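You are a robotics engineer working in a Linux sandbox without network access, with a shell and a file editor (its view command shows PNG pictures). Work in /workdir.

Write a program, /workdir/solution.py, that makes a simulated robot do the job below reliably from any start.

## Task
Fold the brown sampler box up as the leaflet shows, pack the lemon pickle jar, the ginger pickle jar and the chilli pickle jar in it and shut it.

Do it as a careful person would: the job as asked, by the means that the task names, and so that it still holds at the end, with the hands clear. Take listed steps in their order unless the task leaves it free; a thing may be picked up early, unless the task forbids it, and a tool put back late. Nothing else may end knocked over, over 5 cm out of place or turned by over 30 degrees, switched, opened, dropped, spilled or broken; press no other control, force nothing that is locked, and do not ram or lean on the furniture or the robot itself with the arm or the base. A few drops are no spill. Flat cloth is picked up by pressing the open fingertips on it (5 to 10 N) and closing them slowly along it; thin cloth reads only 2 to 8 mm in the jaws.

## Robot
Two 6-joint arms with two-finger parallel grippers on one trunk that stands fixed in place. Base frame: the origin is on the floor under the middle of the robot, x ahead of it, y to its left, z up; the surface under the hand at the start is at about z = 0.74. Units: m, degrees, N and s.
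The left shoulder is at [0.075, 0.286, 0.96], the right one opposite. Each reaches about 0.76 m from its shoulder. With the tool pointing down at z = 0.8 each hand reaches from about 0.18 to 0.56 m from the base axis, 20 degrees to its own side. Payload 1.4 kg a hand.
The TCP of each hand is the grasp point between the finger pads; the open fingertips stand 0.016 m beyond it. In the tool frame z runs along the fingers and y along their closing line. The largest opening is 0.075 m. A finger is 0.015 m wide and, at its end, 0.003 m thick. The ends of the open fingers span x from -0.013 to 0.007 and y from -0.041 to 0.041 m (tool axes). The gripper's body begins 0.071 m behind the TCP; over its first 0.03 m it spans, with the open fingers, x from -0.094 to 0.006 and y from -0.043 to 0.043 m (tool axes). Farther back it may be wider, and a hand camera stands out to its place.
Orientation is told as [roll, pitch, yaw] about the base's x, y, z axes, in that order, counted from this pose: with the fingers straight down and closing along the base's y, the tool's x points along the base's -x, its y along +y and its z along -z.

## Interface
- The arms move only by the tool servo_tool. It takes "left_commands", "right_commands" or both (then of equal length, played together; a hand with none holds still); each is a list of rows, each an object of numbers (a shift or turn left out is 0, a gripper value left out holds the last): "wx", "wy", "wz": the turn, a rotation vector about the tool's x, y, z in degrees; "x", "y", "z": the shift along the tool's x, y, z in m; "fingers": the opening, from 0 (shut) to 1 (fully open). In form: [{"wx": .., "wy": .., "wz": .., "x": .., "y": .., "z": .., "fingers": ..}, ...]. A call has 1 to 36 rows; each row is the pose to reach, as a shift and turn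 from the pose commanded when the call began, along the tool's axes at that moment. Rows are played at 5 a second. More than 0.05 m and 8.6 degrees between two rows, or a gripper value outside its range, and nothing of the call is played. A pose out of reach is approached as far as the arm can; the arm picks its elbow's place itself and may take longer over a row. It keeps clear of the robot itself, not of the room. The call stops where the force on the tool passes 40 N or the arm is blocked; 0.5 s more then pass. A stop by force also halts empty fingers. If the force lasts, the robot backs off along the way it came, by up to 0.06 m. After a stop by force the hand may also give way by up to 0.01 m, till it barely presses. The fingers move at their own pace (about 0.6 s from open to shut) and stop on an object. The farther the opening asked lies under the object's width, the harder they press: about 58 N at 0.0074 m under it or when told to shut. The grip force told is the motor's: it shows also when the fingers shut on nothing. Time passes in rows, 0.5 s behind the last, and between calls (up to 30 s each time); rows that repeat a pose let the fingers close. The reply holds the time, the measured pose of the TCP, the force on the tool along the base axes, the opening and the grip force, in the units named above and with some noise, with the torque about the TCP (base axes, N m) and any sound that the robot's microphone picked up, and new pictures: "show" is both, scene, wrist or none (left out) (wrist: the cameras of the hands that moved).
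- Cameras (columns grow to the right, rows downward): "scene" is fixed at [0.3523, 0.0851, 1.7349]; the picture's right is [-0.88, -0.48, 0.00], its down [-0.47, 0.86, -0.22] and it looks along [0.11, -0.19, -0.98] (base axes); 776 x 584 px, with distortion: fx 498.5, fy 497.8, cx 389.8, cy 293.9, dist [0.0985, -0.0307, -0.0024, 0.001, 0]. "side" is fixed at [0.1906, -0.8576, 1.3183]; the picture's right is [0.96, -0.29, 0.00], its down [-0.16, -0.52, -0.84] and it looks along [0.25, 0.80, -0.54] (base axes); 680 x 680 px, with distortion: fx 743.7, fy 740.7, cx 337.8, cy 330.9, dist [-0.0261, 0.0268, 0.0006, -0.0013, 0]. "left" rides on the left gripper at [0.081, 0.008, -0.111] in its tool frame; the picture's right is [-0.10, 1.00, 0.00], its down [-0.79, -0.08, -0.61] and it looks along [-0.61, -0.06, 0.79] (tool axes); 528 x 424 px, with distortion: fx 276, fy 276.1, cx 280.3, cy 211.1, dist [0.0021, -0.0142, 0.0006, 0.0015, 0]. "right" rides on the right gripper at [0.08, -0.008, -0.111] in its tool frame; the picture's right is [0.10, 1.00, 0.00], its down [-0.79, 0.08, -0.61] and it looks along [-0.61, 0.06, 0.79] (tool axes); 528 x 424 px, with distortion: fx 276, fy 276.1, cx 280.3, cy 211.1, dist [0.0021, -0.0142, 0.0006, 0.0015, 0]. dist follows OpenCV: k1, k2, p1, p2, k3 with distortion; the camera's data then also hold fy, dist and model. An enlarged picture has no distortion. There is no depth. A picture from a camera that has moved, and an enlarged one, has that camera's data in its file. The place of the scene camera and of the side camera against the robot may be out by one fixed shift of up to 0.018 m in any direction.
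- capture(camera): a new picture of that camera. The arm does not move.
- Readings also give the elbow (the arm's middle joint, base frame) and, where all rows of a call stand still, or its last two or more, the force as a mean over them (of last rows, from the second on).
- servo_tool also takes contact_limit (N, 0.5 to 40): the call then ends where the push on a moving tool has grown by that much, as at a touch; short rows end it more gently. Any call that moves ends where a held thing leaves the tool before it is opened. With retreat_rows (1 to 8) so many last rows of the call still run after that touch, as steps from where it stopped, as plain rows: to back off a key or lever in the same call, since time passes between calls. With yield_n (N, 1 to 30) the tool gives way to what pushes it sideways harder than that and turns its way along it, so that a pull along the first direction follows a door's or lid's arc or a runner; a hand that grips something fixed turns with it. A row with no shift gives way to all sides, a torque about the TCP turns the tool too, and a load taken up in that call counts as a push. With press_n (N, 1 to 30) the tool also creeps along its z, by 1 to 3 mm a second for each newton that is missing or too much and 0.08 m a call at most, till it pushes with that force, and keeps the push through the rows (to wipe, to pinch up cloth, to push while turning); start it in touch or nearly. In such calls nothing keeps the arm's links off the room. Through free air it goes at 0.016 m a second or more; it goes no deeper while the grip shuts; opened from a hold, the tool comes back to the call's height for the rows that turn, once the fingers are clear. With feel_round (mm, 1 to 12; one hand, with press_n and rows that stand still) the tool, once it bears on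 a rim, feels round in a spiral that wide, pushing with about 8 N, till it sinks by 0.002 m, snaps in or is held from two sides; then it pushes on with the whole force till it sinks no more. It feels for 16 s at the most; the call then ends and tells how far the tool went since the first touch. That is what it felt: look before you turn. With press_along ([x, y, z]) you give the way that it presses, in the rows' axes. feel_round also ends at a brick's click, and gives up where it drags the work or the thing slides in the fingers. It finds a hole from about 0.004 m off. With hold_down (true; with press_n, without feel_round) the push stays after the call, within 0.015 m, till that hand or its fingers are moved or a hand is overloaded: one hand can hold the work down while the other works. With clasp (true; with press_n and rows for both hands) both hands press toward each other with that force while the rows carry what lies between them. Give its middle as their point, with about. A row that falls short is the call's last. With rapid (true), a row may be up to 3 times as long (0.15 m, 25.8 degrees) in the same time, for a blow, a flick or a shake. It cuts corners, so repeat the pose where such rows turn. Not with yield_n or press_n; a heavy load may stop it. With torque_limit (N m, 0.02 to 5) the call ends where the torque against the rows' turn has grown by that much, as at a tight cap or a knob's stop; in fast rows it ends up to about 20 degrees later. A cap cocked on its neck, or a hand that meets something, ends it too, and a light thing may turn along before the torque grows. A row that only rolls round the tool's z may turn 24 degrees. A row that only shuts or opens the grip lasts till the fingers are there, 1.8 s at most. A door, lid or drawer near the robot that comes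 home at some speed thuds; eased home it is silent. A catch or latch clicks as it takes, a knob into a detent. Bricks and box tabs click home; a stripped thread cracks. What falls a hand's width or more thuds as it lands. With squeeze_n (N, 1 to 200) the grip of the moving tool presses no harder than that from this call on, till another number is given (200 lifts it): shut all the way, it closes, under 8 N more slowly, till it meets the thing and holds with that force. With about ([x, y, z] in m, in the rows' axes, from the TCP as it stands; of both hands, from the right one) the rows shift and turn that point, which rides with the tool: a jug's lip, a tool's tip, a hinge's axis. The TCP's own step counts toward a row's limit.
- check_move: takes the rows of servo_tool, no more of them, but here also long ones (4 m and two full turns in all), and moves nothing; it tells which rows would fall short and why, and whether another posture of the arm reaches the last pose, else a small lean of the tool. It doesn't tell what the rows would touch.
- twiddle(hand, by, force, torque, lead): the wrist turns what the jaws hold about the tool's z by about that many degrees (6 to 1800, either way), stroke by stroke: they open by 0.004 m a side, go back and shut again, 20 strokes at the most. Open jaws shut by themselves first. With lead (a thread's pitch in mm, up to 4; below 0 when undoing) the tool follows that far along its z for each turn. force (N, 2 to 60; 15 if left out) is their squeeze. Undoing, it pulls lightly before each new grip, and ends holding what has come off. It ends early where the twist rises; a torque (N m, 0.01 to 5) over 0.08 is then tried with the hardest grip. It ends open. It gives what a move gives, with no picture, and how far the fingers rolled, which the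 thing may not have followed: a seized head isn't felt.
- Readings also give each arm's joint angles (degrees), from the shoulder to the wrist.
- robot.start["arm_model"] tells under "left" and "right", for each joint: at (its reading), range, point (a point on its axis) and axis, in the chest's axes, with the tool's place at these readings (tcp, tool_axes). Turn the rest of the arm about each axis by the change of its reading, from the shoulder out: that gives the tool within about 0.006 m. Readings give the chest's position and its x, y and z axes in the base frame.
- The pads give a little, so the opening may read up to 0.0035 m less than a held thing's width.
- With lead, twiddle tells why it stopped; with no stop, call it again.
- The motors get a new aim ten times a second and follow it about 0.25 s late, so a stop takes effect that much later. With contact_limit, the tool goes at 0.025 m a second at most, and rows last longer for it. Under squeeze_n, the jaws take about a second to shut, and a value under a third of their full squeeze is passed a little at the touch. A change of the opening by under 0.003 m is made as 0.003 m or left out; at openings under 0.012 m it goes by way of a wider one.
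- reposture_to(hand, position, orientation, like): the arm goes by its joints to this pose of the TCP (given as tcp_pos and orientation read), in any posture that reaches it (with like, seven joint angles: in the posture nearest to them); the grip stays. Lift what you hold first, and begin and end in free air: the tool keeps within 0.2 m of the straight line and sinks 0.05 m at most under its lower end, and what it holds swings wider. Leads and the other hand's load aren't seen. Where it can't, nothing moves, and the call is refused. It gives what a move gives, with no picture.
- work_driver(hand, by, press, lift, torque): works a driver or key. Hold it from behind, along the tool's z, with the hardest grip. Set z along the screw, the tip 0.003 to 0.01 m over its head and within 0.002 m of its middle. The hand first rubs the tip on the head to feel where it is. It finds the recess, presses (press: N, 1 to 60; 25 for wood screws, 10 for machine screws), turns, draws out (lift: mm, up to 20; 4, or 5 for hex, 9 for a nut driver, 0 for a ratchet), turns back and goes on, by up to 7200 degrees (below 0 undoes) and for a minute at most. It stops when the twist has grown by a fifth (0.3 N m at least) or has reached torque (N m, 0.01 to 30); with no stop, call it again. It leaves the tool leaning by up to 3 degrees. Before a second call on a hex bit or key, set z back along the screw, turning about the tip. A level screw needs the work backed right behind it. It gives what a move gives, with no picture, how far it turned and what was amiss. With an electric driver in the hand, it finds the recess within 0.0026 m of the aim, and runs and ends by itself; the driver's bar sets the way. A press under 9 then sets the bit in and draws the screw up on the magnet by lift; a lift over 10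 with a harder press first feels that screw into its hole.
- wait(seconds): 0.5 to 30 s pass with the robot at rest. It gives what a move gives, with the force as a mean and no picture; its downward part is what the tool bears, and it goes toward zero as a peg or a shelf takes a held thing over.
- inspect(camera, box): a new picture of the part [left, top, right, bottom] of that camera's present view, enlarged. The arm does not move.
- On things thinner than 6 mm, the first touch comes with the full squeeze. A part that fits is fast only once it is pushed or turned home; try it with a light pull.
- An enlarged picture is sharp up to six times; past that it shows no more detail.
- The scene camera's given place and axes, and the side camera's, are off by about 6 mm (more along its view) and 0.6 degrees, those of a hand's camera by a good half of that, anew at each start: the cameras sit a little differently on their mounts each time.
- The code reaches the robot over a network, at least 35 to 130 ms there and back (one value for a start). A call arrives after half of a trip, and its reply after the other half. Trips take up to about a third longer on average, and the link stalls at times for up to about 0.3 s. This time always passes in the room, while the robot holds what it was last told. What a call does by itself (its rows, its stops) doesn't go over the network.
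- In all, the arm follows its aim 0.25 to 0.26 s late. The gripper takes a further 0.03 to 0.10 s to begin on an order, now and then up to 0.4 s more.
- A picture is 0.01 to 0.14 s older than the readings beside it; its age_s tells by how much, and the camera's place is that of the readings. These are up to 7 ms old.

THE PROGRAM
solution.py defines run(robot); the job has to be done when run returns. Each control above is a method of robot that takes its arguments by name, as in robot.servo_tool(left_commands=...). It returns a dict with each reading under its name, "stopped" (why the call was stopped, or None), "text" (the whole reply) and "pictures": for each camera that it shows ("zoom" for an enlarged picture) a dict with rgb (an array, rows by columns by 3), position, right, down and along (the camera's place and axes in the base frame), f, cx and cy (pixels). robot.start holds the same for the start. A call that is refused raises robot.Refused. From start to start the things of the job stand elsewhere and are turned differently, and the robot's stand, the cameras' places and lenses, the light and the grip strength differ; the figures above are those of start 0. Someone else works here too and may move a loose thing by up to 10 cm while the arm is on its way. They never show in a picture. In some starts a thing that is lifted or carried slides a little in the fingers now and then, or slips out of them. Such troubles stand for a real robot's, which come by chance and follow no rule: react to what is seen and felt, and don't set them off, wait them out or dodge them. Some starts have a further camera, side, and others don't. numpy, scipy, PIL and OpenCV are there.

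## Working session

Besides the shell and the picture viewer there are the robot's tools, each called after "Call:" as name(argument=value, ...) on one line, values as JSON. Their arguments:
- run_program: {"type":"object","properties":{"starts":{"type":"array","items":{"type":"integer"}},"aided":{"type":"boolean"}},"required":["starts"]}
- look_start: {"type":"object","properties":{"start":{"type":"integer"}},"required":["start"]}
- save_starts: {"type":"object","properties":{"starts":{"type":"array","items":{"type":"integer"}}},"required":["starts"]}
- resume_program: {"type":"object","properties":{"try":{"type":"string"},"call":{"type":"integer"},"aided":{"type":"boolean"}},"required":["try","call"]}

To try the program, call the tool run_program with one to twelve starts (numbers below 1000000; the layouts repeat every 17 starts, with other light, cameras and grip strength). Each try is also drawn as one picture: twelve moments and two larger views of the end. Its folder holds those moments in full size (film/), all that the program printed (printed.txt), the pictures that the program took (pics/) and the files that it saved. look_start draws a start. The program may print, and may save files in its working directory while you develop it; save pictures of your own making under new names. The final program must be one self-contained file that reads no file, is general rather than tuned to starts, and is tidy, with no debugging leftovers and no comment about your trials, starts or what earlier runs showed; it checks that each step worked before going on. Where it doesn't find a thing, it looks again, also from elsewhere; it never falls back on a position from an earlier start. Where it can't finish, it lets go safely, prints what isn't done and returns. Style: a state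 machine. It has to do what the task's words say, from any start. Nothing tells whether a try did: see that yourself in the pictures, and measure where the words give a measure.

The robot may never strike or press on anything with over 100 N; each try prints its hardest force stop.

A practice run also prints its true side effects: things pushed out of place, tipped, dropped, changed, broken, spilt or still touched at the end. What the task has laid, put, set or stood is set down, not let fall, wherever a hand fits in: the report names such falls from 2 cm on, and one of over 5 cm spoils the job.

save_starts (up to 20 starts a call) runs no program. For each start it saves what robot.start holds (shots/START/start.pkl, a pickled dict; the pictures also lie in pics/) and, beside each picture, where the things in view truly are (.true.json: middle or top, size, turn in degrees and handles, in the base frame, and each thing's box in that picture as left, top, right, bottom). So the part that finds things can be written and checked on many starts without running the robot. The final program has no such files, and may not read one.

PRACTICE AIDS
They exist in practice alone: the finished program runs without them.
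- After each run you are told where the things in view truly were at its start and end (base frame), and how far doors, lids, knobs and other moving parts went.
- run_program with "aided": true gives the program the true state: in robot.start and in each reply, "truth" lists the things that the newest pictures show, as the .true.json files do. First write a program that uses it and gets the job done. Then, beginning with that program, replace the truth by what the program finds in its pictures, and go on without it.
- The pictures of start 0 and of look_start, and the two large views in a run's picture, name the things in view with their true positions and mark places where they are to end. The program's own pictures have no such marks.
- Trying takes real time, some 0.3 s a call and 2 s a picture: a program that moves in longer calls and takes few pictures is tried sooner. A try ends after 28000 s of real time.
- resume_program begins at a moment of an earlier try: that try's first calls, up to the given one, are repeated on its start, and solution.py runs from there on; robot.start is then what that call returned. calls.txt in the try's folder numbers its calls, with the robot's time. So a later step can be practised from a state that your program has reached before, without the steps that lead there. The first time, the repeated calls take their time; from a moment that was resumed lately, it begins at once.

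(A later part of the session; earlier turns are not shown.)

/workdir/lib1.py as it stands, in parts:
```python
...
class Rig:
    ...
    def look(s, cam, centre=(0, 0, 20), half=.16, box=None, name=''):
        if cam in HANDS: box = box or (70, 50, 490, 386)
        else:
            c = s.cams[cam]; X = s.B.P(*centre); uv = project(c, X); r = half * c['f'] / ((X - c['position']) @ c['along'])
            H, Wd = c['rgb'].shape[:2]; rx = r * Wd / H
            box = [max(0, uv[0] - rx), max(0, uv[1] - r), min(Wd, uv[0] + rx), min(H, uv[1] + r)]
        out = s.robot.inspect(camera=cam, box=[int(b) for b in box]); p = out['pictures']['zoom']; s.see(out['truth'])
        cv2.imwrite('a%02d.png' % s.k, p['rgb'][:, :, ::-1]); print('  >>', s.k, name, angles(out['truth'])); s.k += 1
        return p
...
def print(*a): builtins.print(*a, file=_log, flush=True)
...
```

View /workdir/v/a.png

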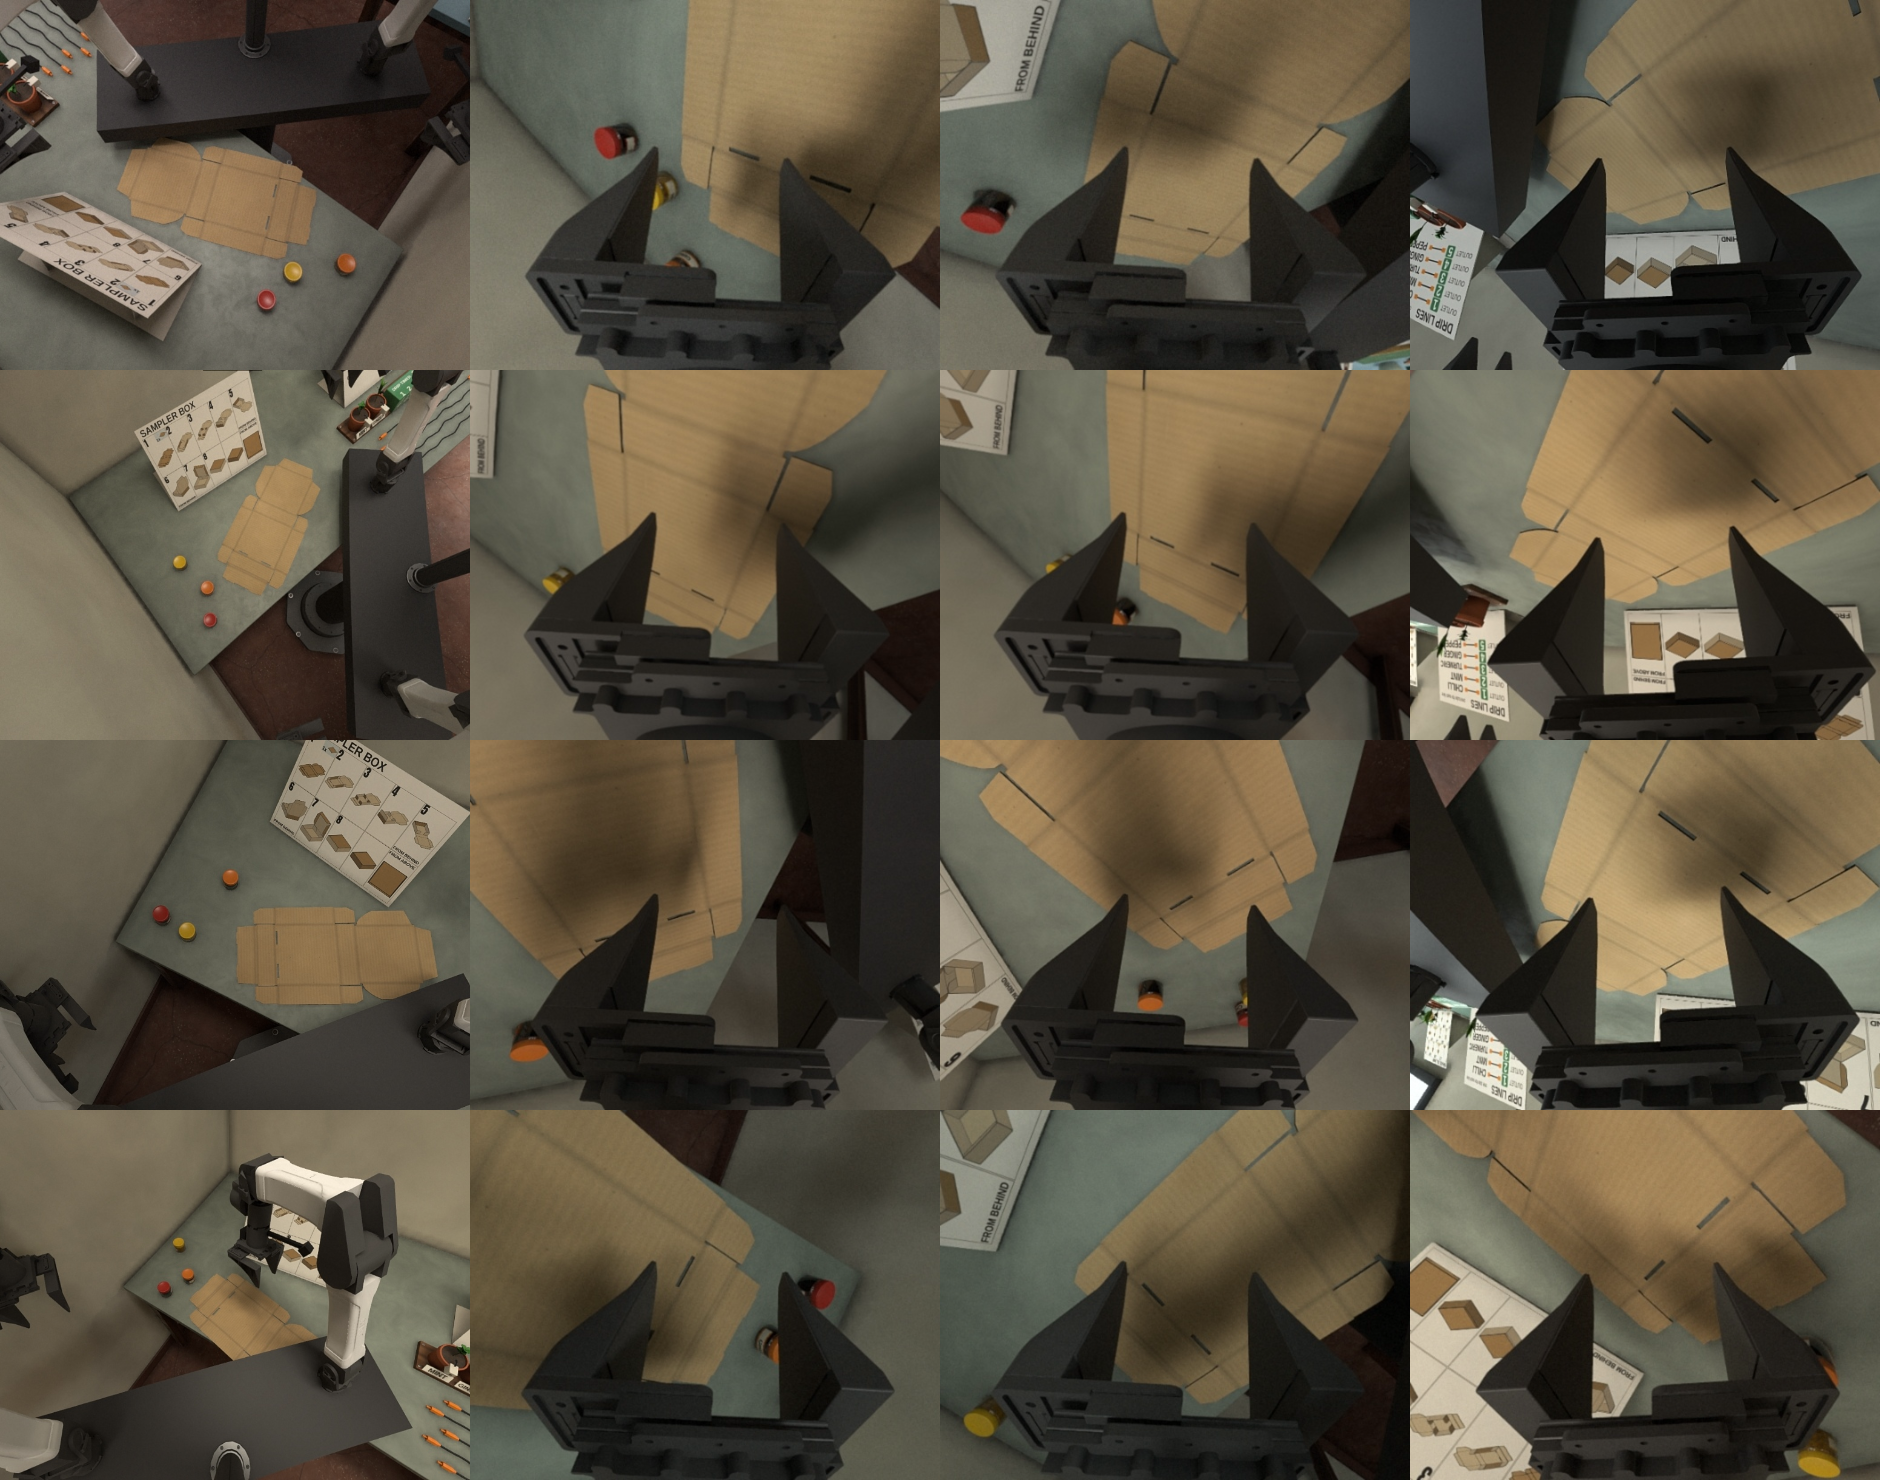

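```bash
cd /workdir; mkdir -p src; cat > src/m0_geo.py <<'E'
"""Folds the sampler box in the leaflet's order, packs the three jars and shuts the lid.

Lengths are metres in the base frame and millimetres in the box frame (u towards the front
wall, v towards the near side wall, z up from the table). Angles are degrees unless noted.
"""
import math

import cv2
import numpy as np
from scipy.spatial.transform import Rotation

HANDS = ('left', 'right')
UP = np.array([0.0, 0.0, 1.0])
DOWN = np.diag([-1.0, 1.0, -1.0])
TABLE = 0.74
TIP = 0.016
RAD = math.pi / 180


# ---------------------------------------------------------------- geometry

def unit(v):
    v = np.asarray(v, float)
    return v / np.linalg.norm(v, axis=-1, keepdims=True)


def cs(angle):
    return math.cos(angle * RAD), math.sin(angle * RAD)


def turn(vector):
    """Rotation matrix of a rotation vector in radians."""
    return cv2.Rodrigues(np.array(vector, float))[0]


def rot(axis, angle):
    return turn(unit(axis) * angle * RAD)


def rotvec(R):
    return Rotation.from_matrix(R).as_rotvec()


def frame(z, x):
    """Tool axes with the fingers along z and the camera towards x."""
    z = unit(z)
    x = unit(np.asarray(x, float) - z * (z @ x))
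    return np.stack([x, np.cross(z, x), z], 1)


def facing(azimuth, pitch=0):
    """Tool pointing down, camera behind it, fingers pitched forward towards the azimuth."""
    return rot(UP, azimuth) @ rot([0, 1, 0], -pitch) @ DOWN


def steps(a, b, d=8):
    return list(np.linspace(a, b, int(math.ceil(abs(b - a) / d)) + 1))[1:]


class Chain:
    """Forward and inverse kinematics of one arm, from the robot's own arm model."""
    JOINTS = [0, 1, 3, 4, 5, 6]

    def __init__(self, model, chest):
        self.zero = np.array(model['at'])[self.JOINTS] * RAD
        self.limits = np.array(model['range'])[self.JOINTS] * RAD
        self.points = np.array(model['point'])[self.JOINTS] + chest
        self.axes = unit(np.array(model['axis'])[self.JOINTS])
        self.tcp = np.array(model['tcp']) + chest
        u, _, v = np.linalg.svd(np.array(model['tool_axes']).T)
        self.tool = u @ v

    def forward(self, q):
        R, t, points, axes = np.eye(3), np.zeros(3), [], []
        for point, axis, d in zip(self.points, self.axes, q - self.zero):
            points.append(R @ point + t)
            axes.append(R @ axis)
            Q = turn(axis * d)
            t = t + R @ (point - Q @ point)
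            R = R @ Q
        return R @ self.tcp + t, R @ self.tool, np.array(points), np.array(axes)

    def jacobian(self, q):
        p, R, points, axes = self.forward(q)
        return p, R, np.vstack([np.cross(axes, p - points).T, axes.T])

    def inverse(self, p, R, q=None):
        """Joint angles for a pose and their least distance to a limit (negative: not reachable)."""
        if q is None:
            wrist = p - R[:, 2] * 0.15 - self.points[0]
            azimuth = math.atan2(wrist[1], wrist[0]) * np.sign(self.axes[0][2])
            best = None
            for roll in (0, -1.3, 1.3):
                found = self.inverse(p, R, np.array([azimuth, 0.6, 1.7, 0.5, 1.57, roll]))
                if best is None or found[1] > best[1]:
                    best = found
                if best[1] > 0:
                    break
            return best
        q = np.array(q, float)
        for _ in range(40):
            p1, R1, J = self.jacobian(q)
            error = np.r_[p - p1, 0.2 * rotvec(R @ R1.T)]
            if np.linalg.norm(error) < 1e-4:
                break
            J[3:] *= 0.2
            dq = np.linalg.solve(J.T @ J + 1e-4 * np.eye(6), J.T @ error)
            q += dq * min(1, 0.4 / np.abs(dq).max())
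            q[2] = max(q[2], 0.01)
        q = (q + math.pi) % (2 * math.pi) - math.pi
        margin = np.minimum(q - self.limits[:, 0], self.limits[:, 1] - q).min() / RAD
        return q, margin if np.linalg.norm(error) < 1e-3 else -99

E
cat > src/m1_box.py <<'E'

# ---------------------------------------------------------------- the carton

def mirrored(half):
    return half + [(u, -v) for u, v in reversed(half)]


def blank():
    """Panels of the flat blank: name -> (parent, point on the crease, way outward, outline)."""
    panels = {
        'base': (None, (0, 0), (1, 0), mirrored([(86.5, 81.5), (-86.5, 81.5)])),
        'front': ('base', (86.5, 0), (1, 0), mirrored([(135.6, 81.5), (86.5, 81.5)])),
        'top': ('front', (135.6, 0), (1, 0), mirrored([(142.5, 79), (135.6, 79)])),
        'inner': ('top', (142.5, 0), (1, 0), mirrored([(189, 28), (192.6, 30), (192.6, 60), (189, 62), (189, 78), (142.5, 78)])),
        'back': ('base', (-86.5, 0), (-1, 0), mirrored([(-86.5, 81.5), (-135.4, 81.5)])),
        'lid': ('back', (-135.4, 0), (-1, 0), mirrored([(-135.4, 77), (-298.4, 77)])),
        'flap': ('lid', (-298.4, 0), (-1, 0), mirrored([(-298.4, 71), (-338, 61)])),
    }
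    for s, side in SIDES.items():
        def out(points):
            return [(u, s * v) for u, v in points]
        panels[side + ' wall'] = ('base', (0, s * 81.5), (0, s), out([(83.2, 81.5), (83.2, 131), (-83.2, 131), (-83.2, 81.5)]))
        panels[side + ' front ear'] = (side + ' wall', (83.2, 0), (1, 0), out([(83.2, 84), (140, 84), (140, 120), (119, 130), (83.2, 130)]))
        panels[side + ' back ear'] = (side + ' wall', (-83.2, 0), (-1, 0), out([(-83.2, 84), (-140, 84), (-140, 120), (-119, 130), (-83.2, 130)]))
        panels[side + ' wing'] = ('lid', (0, s * 77), (0, s), out([(-140.4, 77), (-144.4, 89), (-153.4, 99), (-166.4, 108), (-184.4, 116), (-275, 116), (-291, 77)]))
    return panels


SIDES = {1: 'near', -1: 'far'}
PANELS = blank()
NAMES = list(PANELS)
HALF = 1.5


def unfold(angles):
    """Rotation and shift of each panel, from the flat blank's mid plane to the box frame."""
    Rs, ts = [np.eye(3)], [np.array([0, 0, HALF])]
    for name, angle in zip(NAMES[1:], angles):
        parent, point, (ou, ov), _ = PANELS[name]
        i, point, Q = NAMES.index(parent), np.array([*point, 0.0]), turn([ov * angle, -ou * angle, 0])
        ts.append(ts[i] + Rs[i] @ (point - Q @ point))
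        Rs.append(Rs[i] @ Q)
    return np.array(Rs), np.array(ts)


class Outline:
    """Points along all cuts and creases of the blank, and a map that names the panel at a flat point."""
    ORIGIN = np.array([350, 140])

    def __init__(self, spacing=5.0):
        self.map = np.full((560, 1120), -1, np.int16)
        for i, name in enumerate(NAMES):
            cv2.fillPoly(self.map, [np.round((np.array(PANELS[name][3]) + self.ORIGIN) * 2).astype(np.int32)], i)
        rows = []
        for i, name in enumerate(NAMES):
            corners = np.array(PANELS[name][3], float)
            for a, b in zip(corners, np.roll(corners, -1, 0)):
                n = int(np.linalg.norm(b - a) / spacing)
                out = unit([b[1] - a[1], a[0] - b[0]]) if n else None
                for k in range(n):
                    p = a + (b - a) * (k + 0.5) / n
                    out = out if self.panel_at(p - out * 1.5) == i else -out
                    j = self.panel_at(p + out)
                    joined = j >= 0 and PANELS[name][0] == NAMES[j]
                    if joined or j < 0 or PANELS[NAMES[j]][0] != name:
                        rows.append([i, j if joined else -1, *p, 0, *out, 0])
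        rows = np.array(rows)
        self.panel, self.parent = rows[:, 0].astype(int), rows[:, 1].astype(int)
        self.point, self.out = rows[:, 2:5], rows[:, 5:8]

    def panel_at(self, p):
        ij = np.round((np.clip(p[..., :2], -349, 209) + self.ORIGIN) * 2).astype(int)
        return self.map[np.clip(ij[..., 1], 0, 559), ij[..., 0]]

    def depths(self, Rs, ts, eye, targets):
        """Where the rays from the eye to the targets meet each panel (1: at the target; inf: not at all)."""
        found = []
        for i, (R, t) in enumerate(zip(Rs, ts)):
            e, d = (eye - t) @ R, (targets - eye) @ R
            k = -e[2] / np.where(np.abs(d[:, 2]) < 1e-9, 1e-9, d[:, 2])
            found.append(np.where((k > 0) & (self.panel_at(e + d * k[:, None]) == i), k, np.inf))
        return np.array(found)

    def visible(self, angles, eye):
        """The edges seen from the eye: panel, flat point, way along, way out, and whether card lies behind."""
        Rs, ts = unfold(angles)
        R, n = Rs[self.panel], np.arange(len(self.panel))
        X = np.einsum('nij,nj->ni', R, self.point) + ts[self.panel]
        out, normal, ray = np.einsum('nij,nj->ni', R, self.out), R[:, :, 2], unit(eye - X)
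        along = np.cross(normal, out)
        across = unit(np.cross(along, ray))
        across *= np.sign((across * out).sum(1) + 1e-9)[:, None]
        seen_from, crease = (normal * ray).sum(1), self.parent >= 0
        other = Rs[self.parent][:, :, 2]
        contour = crease & (seen_from * (other * ray).sum(1) < 0)
        X += np.where(contour[:, None], across, normal * np.sign(seen_from)[:, None]) * HALF
        ok = ~crease | contour | ((normal * other).sum(1) < 0.8)
        reach = np.linalg.norm(eye - X, axis=1)
        for shift in (-2.5, 2.5):
            k = self.depths(Rs, ts, eye, X + across * shift)
            k[self.panel, n] = np.inf
            k[self.parent[crease], n[crease]] = np.inf
            ok &= (1 - k.min(0)) * reach < 3
        k = self.depths(Rs, ts, eye, X + across * 5)
        backed = np.isfinite(k).any(0) | (crease & ~contour)
        flat = np.einsum('nji,nj->ni', R, X - ts[self.panel])
        return self.panel[ok], flat[ok], along[ok], across[ok], backed[ok]

E
cat > src/m2_see.py <<'E'

# ---------------------------------------------------------------- seeing

class Picture:
    """An undistorted picture with its camera data and the colour features that tell card from the rest."""

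    def __init__(self, data):
        rgb = data['rgb']
        self.f, self.centre = data['f'], np.array([data['cx'], data['cy']])
        if 'dist' in data:
            K = np.array([[self.f, 0, data['cx']], [0, data.get('fy', self.f), data['cy']], [0, 0, 1]])
            plain = K.copy()
            plain[1, 1] = self.f
            rgb = cv2.undistort(rgb, K, np.array(data['dist'], float), None, plain)
        self.rgb = rgb
        self.position = np.array(data['position'], float)
        u, _, v = np.linalg.svd(np.stack([data['right'], data['down'], data['along']], 1))
        self.axes = u @ v
        r, g, b = np.log(cv2.GaussianBlur(rgb.astype(np.float32), (0, 0), 0.7) + 6).transpose(2, 0, 1)
        self.warmth, self.redness, self.light = g - b + 0.3 * (r - g), r - g, (r + g) / 2
        dark = ((self.light < math.log(50)) & (self.warmth < 0.15)) | (rgb.max(2) == 0)
        self.blocked = cv2.dilate(cv2.morphologyEx(dark.astype(np.uint8), cv2.MORPH_OPEN, np.ones((7, 7))), np.ones((5, 5)))

    def pixels(self, X):
        return X[..., :2] / np.maximum(X[..., 2:], 1e-3) * self.f + self.centre

    def sample(self, layer, uv, outside):
        uv = uv.astype(np.float32)
        return cv2.remap(layer, uv[..., 0], uv[..., 1], cv2.INTER_LINEAR, None, cv2.BORDER_CONSTANT, outside)

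    def edge_profiles(self, uv, along, across, backed, reach):
        """For each point, how much each offset along its normal looks like an edge of card; and where it can be seen."""
        t = np.arange(-reach - 4, reach + 5)
        grid = uv[:, None] + t[None, :, None] * across[:, None]
        warmth, light = (np.mean([self.sample(layer, grid + k * along[:, None], 0) for k in (-3, -1.5, 0, 1.5, 3)], 0)
                         for layer in (self.warmth, self.light))
        blocked = self.sample(self.blocked.astype(np.float32), grid, 1)

        def at(a, k):
            return a[:, 4 + k:a.shape[1] - 4 + k]

        def step(a):
            return (at(a, -1) + at(a, -2) - at(a, 1) - at(a, 2)) / 2

        card = np.clip((at(warmth, -2) + at(warmth, -3)) / 2 / 0.2 - 1.4, 0, 1)
        rim = np.clip(step(warmth) / 0.3 + np.clip(step(light), 0, 1) / 1.5 - 0.15, 0, None)
        rim *= np.clip((0.55 - np.minimum(at(warmth, 3), at(warmth, 4)) / np.maximum(at(warmth, -3), 0.2) + 0.35) / 0.2, 0.25, 1)
        shade = np.abs(step(light) - (at(light, -4) - at(light, -2) + at(light, 2) - at(light, 4)) * 0.6)
        strength = np.where(backed[:, None], np.clip(shade / 0.25 - 0.15, 0, None), rim) * card
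        seen = np.maximum(at(blocked, -3), at(blocked, 3)) < 0.5
        strength = strength * seen
        peak = cv2.dilate(strength.astype(np.float32), np.ones((1, 5)))
        return strength ** 3 / np.maximum(peak, 1e-3) ** 2 / np.maximum(peak, 1), seen


def align(profiles, A, start, scatter, weight):
    """The whitened state z that best lays the points on their edges, when they move by A @ z pixels."""
    reach = profiles.shape[1] // 2
    t, rows = np.arange(-reach, reach + 1), np.arange(len(A))
    Z = np.vstack([start, start + np.random.default_rng(0).normal(size=(1500, len(start))) * scatter])

    def blurred(table, sigma):
        return table @ np.exp(-0.5 * ((t[:, None] - t[None]) / sigma) ** 2)

    def look_up(table, Z):
        k = np.clip((Z - start) @ A.T + reach, 0, 2 * reach - 1e-3)
        i = k.astype(int)
        return table[rows, i] * (1 - k + i) + table[rows, i + 1] * (k - i)

    def gain(mass):
        return np.log(1 + np.minimum(mass, 2.5) / 0.5)

    sigmas = [s for s in (7, 5, 3.5, 2.5) if s < reach / 3] + [1.8, 1.3, 1.3]
    for keep, sigma in zip([40, 40, 20, 20, 10, 10, 10], sigmas):
        mass, moment = blurred(profiles, sigma), blurred(profiles * t, sigma)
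        Z = Z[np.argsort(0.5 * (Z ** 2).sum(1) - look_up(gain(mass), Z) @ weight * 2)[:keep]]
        for _ in range(3):
            m = look_up(mass, Z)
            w = weight * m / (m + 0.5) * 2 / sigma ** 2 * 2
            target = look_up(moment, Z) / (m + 1e-6) + A @ start
            H = np.einsum('kn,ni,nj->kij', w, A, A, optimize=True) + np.eye(len(start))
            Z = np.linalg.solve(H, ((w * target) @ A)[..., None])[..., 0]
    m = look_up(mass, Z)
    best = np.argmax(gain(m) @ weight * 2 - 0.5 * (Z ** 2).sum(1))
    return Z[best], H[best], np.minimum(m[best], 1)


def fit_edges(outline, picture, x0, P, place, guess=None):
    """Updates the state (x0, P) from a picture. place(x) gives the crease angles and the box's pose in the camera."""
    values, vectors = np.linalg.eigh(P)
    L = vectors[:, values > 1e-12] * np.sqrt(values[values > 1e-12])
    z = np.zeros(L.shape[1]) if guess is None else np.linalg.lstsq(L, guess - x0, rcond=None)[0]
    for limit, scatter in ((48, 1.0), (20, 0.3), (7, 0.0)):
        x = x0 + L @ z
        angles, R, t = place(x)
        panel, flat, along, across, backed = outline.visible(angles, -R.T @ t * 1000)

        def points(x):
            angles, R, t = place(x)
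            Rs, ts = unfold(angles)
            return (np.einsum('nij,nj->ni', Rs[panel], flat) + ts[panel]) @ R.T / 1000 + t

        X = points(x)
        uv = picture.pixels(X)
        keep = (X[:, 2] > 0.03) & (uv > 0).all(1) & (uv < picture.rgb.shape[1::-1]).all(1)
        if keep.sum() < 12:
            return None
        panel, flat, backed, X, uv = panel[keep], flat[keep], backed[keep], X[keep], uv[keep]
        along, across = (picture.pixels(X + d[keep] @ R.T / 1000) - uv for d in (along, across))
        span = np.linalg.norm(along, axis=1)
        along = unit(along)
        normal = along[:, ::-1] * [1, -1]
        normal *= np.sign((normal * across).sum(1))[:, None]
        J = np.stack([((picture.pixels(points(x + d)) - uv) * normal).sum(1) / 1e-5 for d in np.eye(len(x)) * 1e-5], 1)
        A = J @ L
        reach = int(np.clip(3 * np.percentile(np.linalg.norm(A, axis=1), 95) + 4, 7, limit))
        profiles, seen = picture.edge_profiles(uv, along, normal, backed, reach)
        weight = np.where(backed, 0.1, 0.25) * np.minimum(1, span * 0.8)
        z, H, support = align(profiles, A, z, scatter, weight)
    seen = seen[:, reach]
    return dict(x=x0 + L @ z, P=L @ np.linalg.inv(H) @ L.T, surprise=z @ z, panel=panel[seen], support=support[seen],
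                backed=backed[seen], uv=uv[seen], weight=weight[seen])

E
cat > t4.py <<'E'
import pickle,time,sys
exec(''.join(open('src/'+f).read() for f in ('m0_geo.py','m1_box.py','m2_see.py')))
np.set_printoptions(precision=1,suppress=True,linewidth=200)
O=Outline()
def tb(truth):
    b=[t for t in truth if t['name']=='brown sampler box'][0]; return np.r_[b['centre'][:2],.74],rot(UP,b['yaw']-90)
def draw(pic,r):
    im=pic.rgb[:,:,::-1].copy()
    for uv,s,b in zip(r['uv'],r['support'],r['backed']): cv2.circle(im,tuple(np.round(uv*8).astype(int)),8,((255,255,0) if b else (0,255,0)) if s>.5 else (0,0,255),-1,16,3)
    return im
if __name__=='__main__':
    out=[];ims=[]
    for i in (2,3,9,12):
        d,model=pickle.load(open(f'runs/074_start{i}/data.pkl','rb'))
        c,RB=tb([x for x in d if x[0]=='scene'][0][3])
        for k,(cam,p,last,truth) in enumerate(d):
            if cam=='side': continue
            p=dict(p); p['rgb']=cv2.imdecode(p['rgb'],1); pic=Picture(p)
            def place(x):
                Rc=turn(x[3:])@pic.axes; return np.zeros(14),Rc.T@RB,Rc.T@(c-pic.position-x[:3])
            t0=time.time(); r=fit_edges(O,pic,np.zeros(6),np.diag([.01]*3+[(.8 if cam=='scene' else 3)*RAD]*3)**2,place)
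            if r is None: continue
            out.append((i,cam,p,last,r,c,RB))
            if k%8==1: print(i,cam,r['x'][:3]*1000,r['x'][3:]/RAD,np.sqrt(np.diag(r['P']))[:3]*1000,'sup %.2f n %d t %.2f'%(r['support'][~r['backed']].mean(),len(r['uv']),time.time()-t0))
            if k%16==1: ims.append(cv2.resize(draw(pic,r),(528,424)))
    pickle.dump(out,open('v/fits.pkl','wb'))
    print(np.percentile([o[4]['support'][~o[4]['backed']].mean() for o in out],[0,5,25,50,100])*100)
    cv2.imwrite('v/a.png',np.vstack([np.hstack(ims[k:k+3]) for k in range(0,6,3)]))
E
python3 t4.py
```

```text
2 right [ 8.1 -5.8  2.1] [-3.  -0.4  2.7] [3.1 6.2 1.9] sup 0.18 n 126 t 0.05
2 right [ 7.7 -3.3  6.8] [-2.1  0.6  2.7] [3.1 1.9 1.1] sup 0.21 n 258 t 0.08
2 right [-2.5 -5.4 -4.4] [-1.4 -1.2  2.3] [2.  1.4 1.1] sup 0.20 n 188 t 0.07
2 left [-1.1 -2.1  3.2] [-1.1  0.4 -0.9] [5.3 4.6 1.8] sup 0.07 n 234 t 0.08
2 left [-5.2 -5.5  2.4] [-1.6 -1.9 -0.4] [2.6 2.2 2.5] sup 0.06 n 274 t 0.09
2 left [-7.5 -1.9  0.3] [-1.8 -1.1 -1.1] [2.6 1.9 1.7] sup 0.07 n 248 t 0.10
3 right [-8.5  3.2  2.9] [ 2.2 -1.4 -0.3] [1.4 0.8 1.4] sup 0.34 n 273 t 0.09
3 right [-3.1  0.6  2.7] [ 1.4 -2.4 -0.6] [1.2 1.1 0.6] sup 0.36 n 270 t 0.08
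3 right [-3.6  0.7  4.2] [ 1.1 -2.2 -0.8] [2.  1.1 0.9] sup 0.40 n 257 t 0.08
3 left [-5.6 -2.6 -9.2] [-3.1 -1.  -2. ] [2.7 2.1 1.2] sup 0.38 n 270 t 0.08
3 left [-9.1 -3.3 -7.9] [-2.6 -1.9 -1.7] [0.7 0.8 1.2] sup 0.39 n 297 t 0.09
3 left [-0.7  4.1 -3.1] [-1.9  1.2 -1.7] [1.  1.5 1.1] sup 0.34 n 265 t 0.08
9 right [ 0.9 -9.6  3.7] [-0.6  0.8  0.1] [2.9 4.5 1.4] sup 0.39 n 190 t 0.05
9 right [-0.3 -7.8  4.8] [-1.7  0.6  0.1] [3.1 3.2 0.6] sup 0.40 n 197 t 0.05
9 right [ 3.1 -5.1  6.3] [-0.3  1.4  0.5] [2.1 1.6 0.6] sup 0.41 n 249 t 0.08
9 left [ 1.1  7.4 -6.8] [1.1 3.3 2.3] [2.3 2.4 1. ] sup 0.21 n 262 t 0.09
9 left [2.8 3.5 3.1] [0.7 3.3 2.8] [1.4 1.  1.3] sup 0.20 n 341 t 0.11
9 left [ 7.2  3.2 -7.7] [1.2 3.  2.7] [2.6 2.1 0.7] sup 0.17 n 219 t 0.08
12 right [ -9.7 -14.4   1.7] [ 2.9 -1.   0.3] [3.8 4.1 1.2] sup 0.28 n 121 t 0.05
12 right [-16.3   4.5  -3.1] [ 0.2 -3.  -0.9] [2.2 2.4 0.6] sup 0.27 n 209 t 0.08
12 right [-19.5   0.5  -1.8] [ 1.  -2.8 -1.3] [2.5 3.  1.3] sup 0.24 n 249 t 0.08
12 left [ 5.2 -0.2  7.5] [ 3.4 -1.5 -0.5] [0.9 1.2 1.2] sup 0.31 n 352 t 0.09
12 left [-5.  -4.2  2.2] [ 4.3 -0.5 -0.8] [1.4 2.4 1.8] sup 0.47 n 218 t 0.06
12 left [7.3 3.  1.9] [ 2.8 -1.2 -0.8] [0.9 0.8 1. ] sup 0.34 n 284 t 0.08
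[ 4.8  6.7 18.8 30.  55.7]
```

View /workdir/v/a.png

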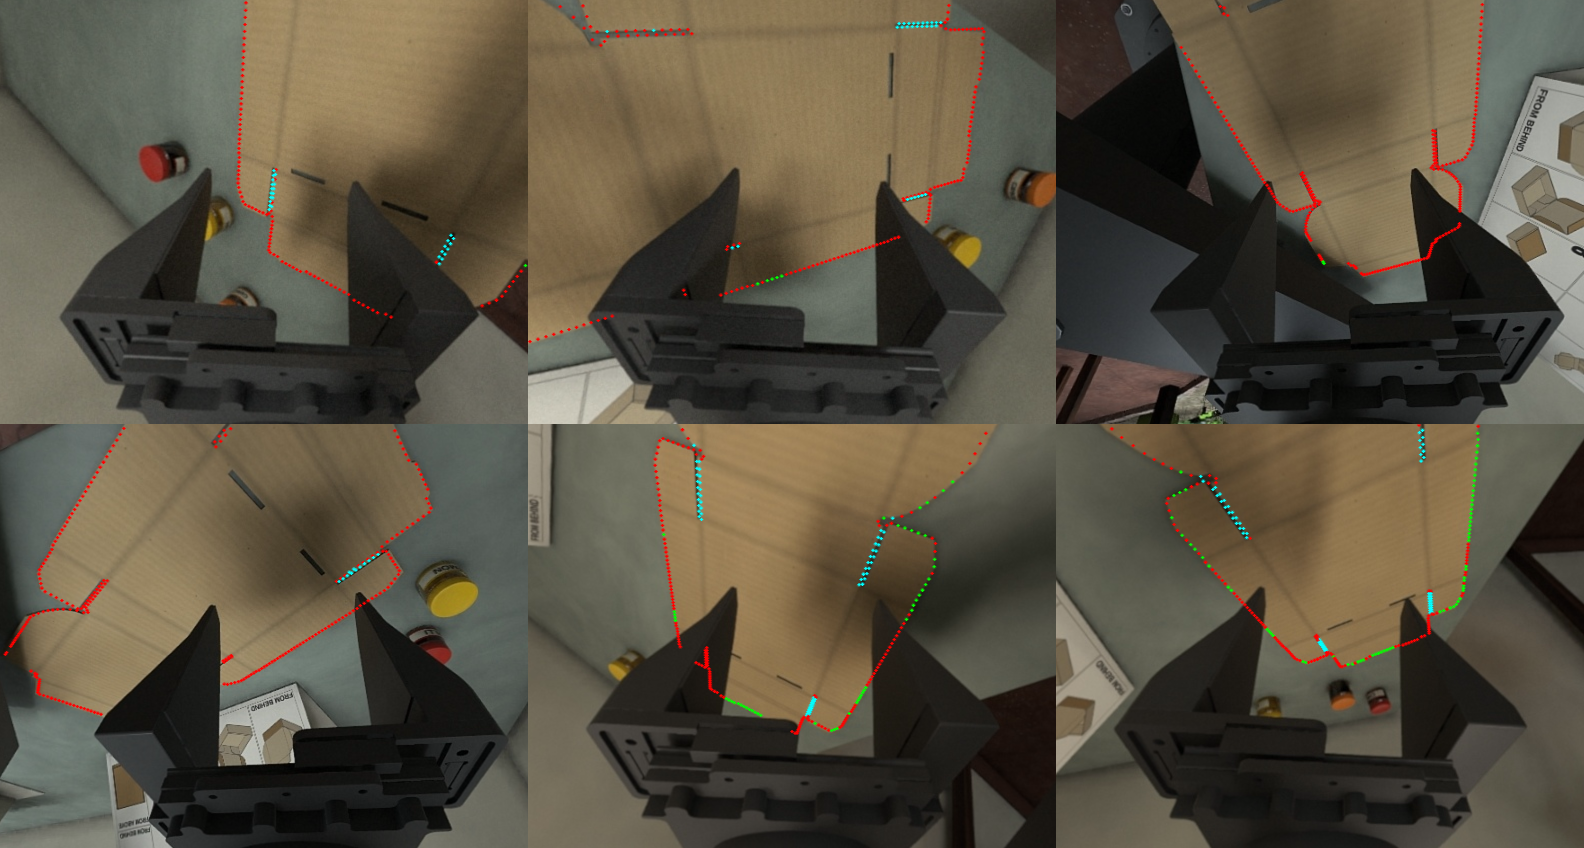

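```bash
cd /workdir && ls && ls src
```

```text
e1.py
e10.py
e11.py
e12.py
e13.py
e14.py
e15.py
e16.py
e17.py
e18.py
e19.py
e2.py
e20.py
e21.py
e22.py
e23.py
e24.py
e25.py
e26.py
e27.py
e28.py
e29.py
e3.py
e30.py
e4.py
e5.py
e6.py
e7.py
e8.py
e9.py
fit.py
geo.py
good_close.py
good_jars.py
kin.py
lib0.py
lib1.py
off.py
pics
prim.py
rect.py
runs
sheet.py
shots
show.sh
solution.py
src
srch.py
start0
t1.py
t2.py
t3.py
t4.py
tk.py
topview.py
v
m0_geo.py
m1_box.py
m2_see.py
```

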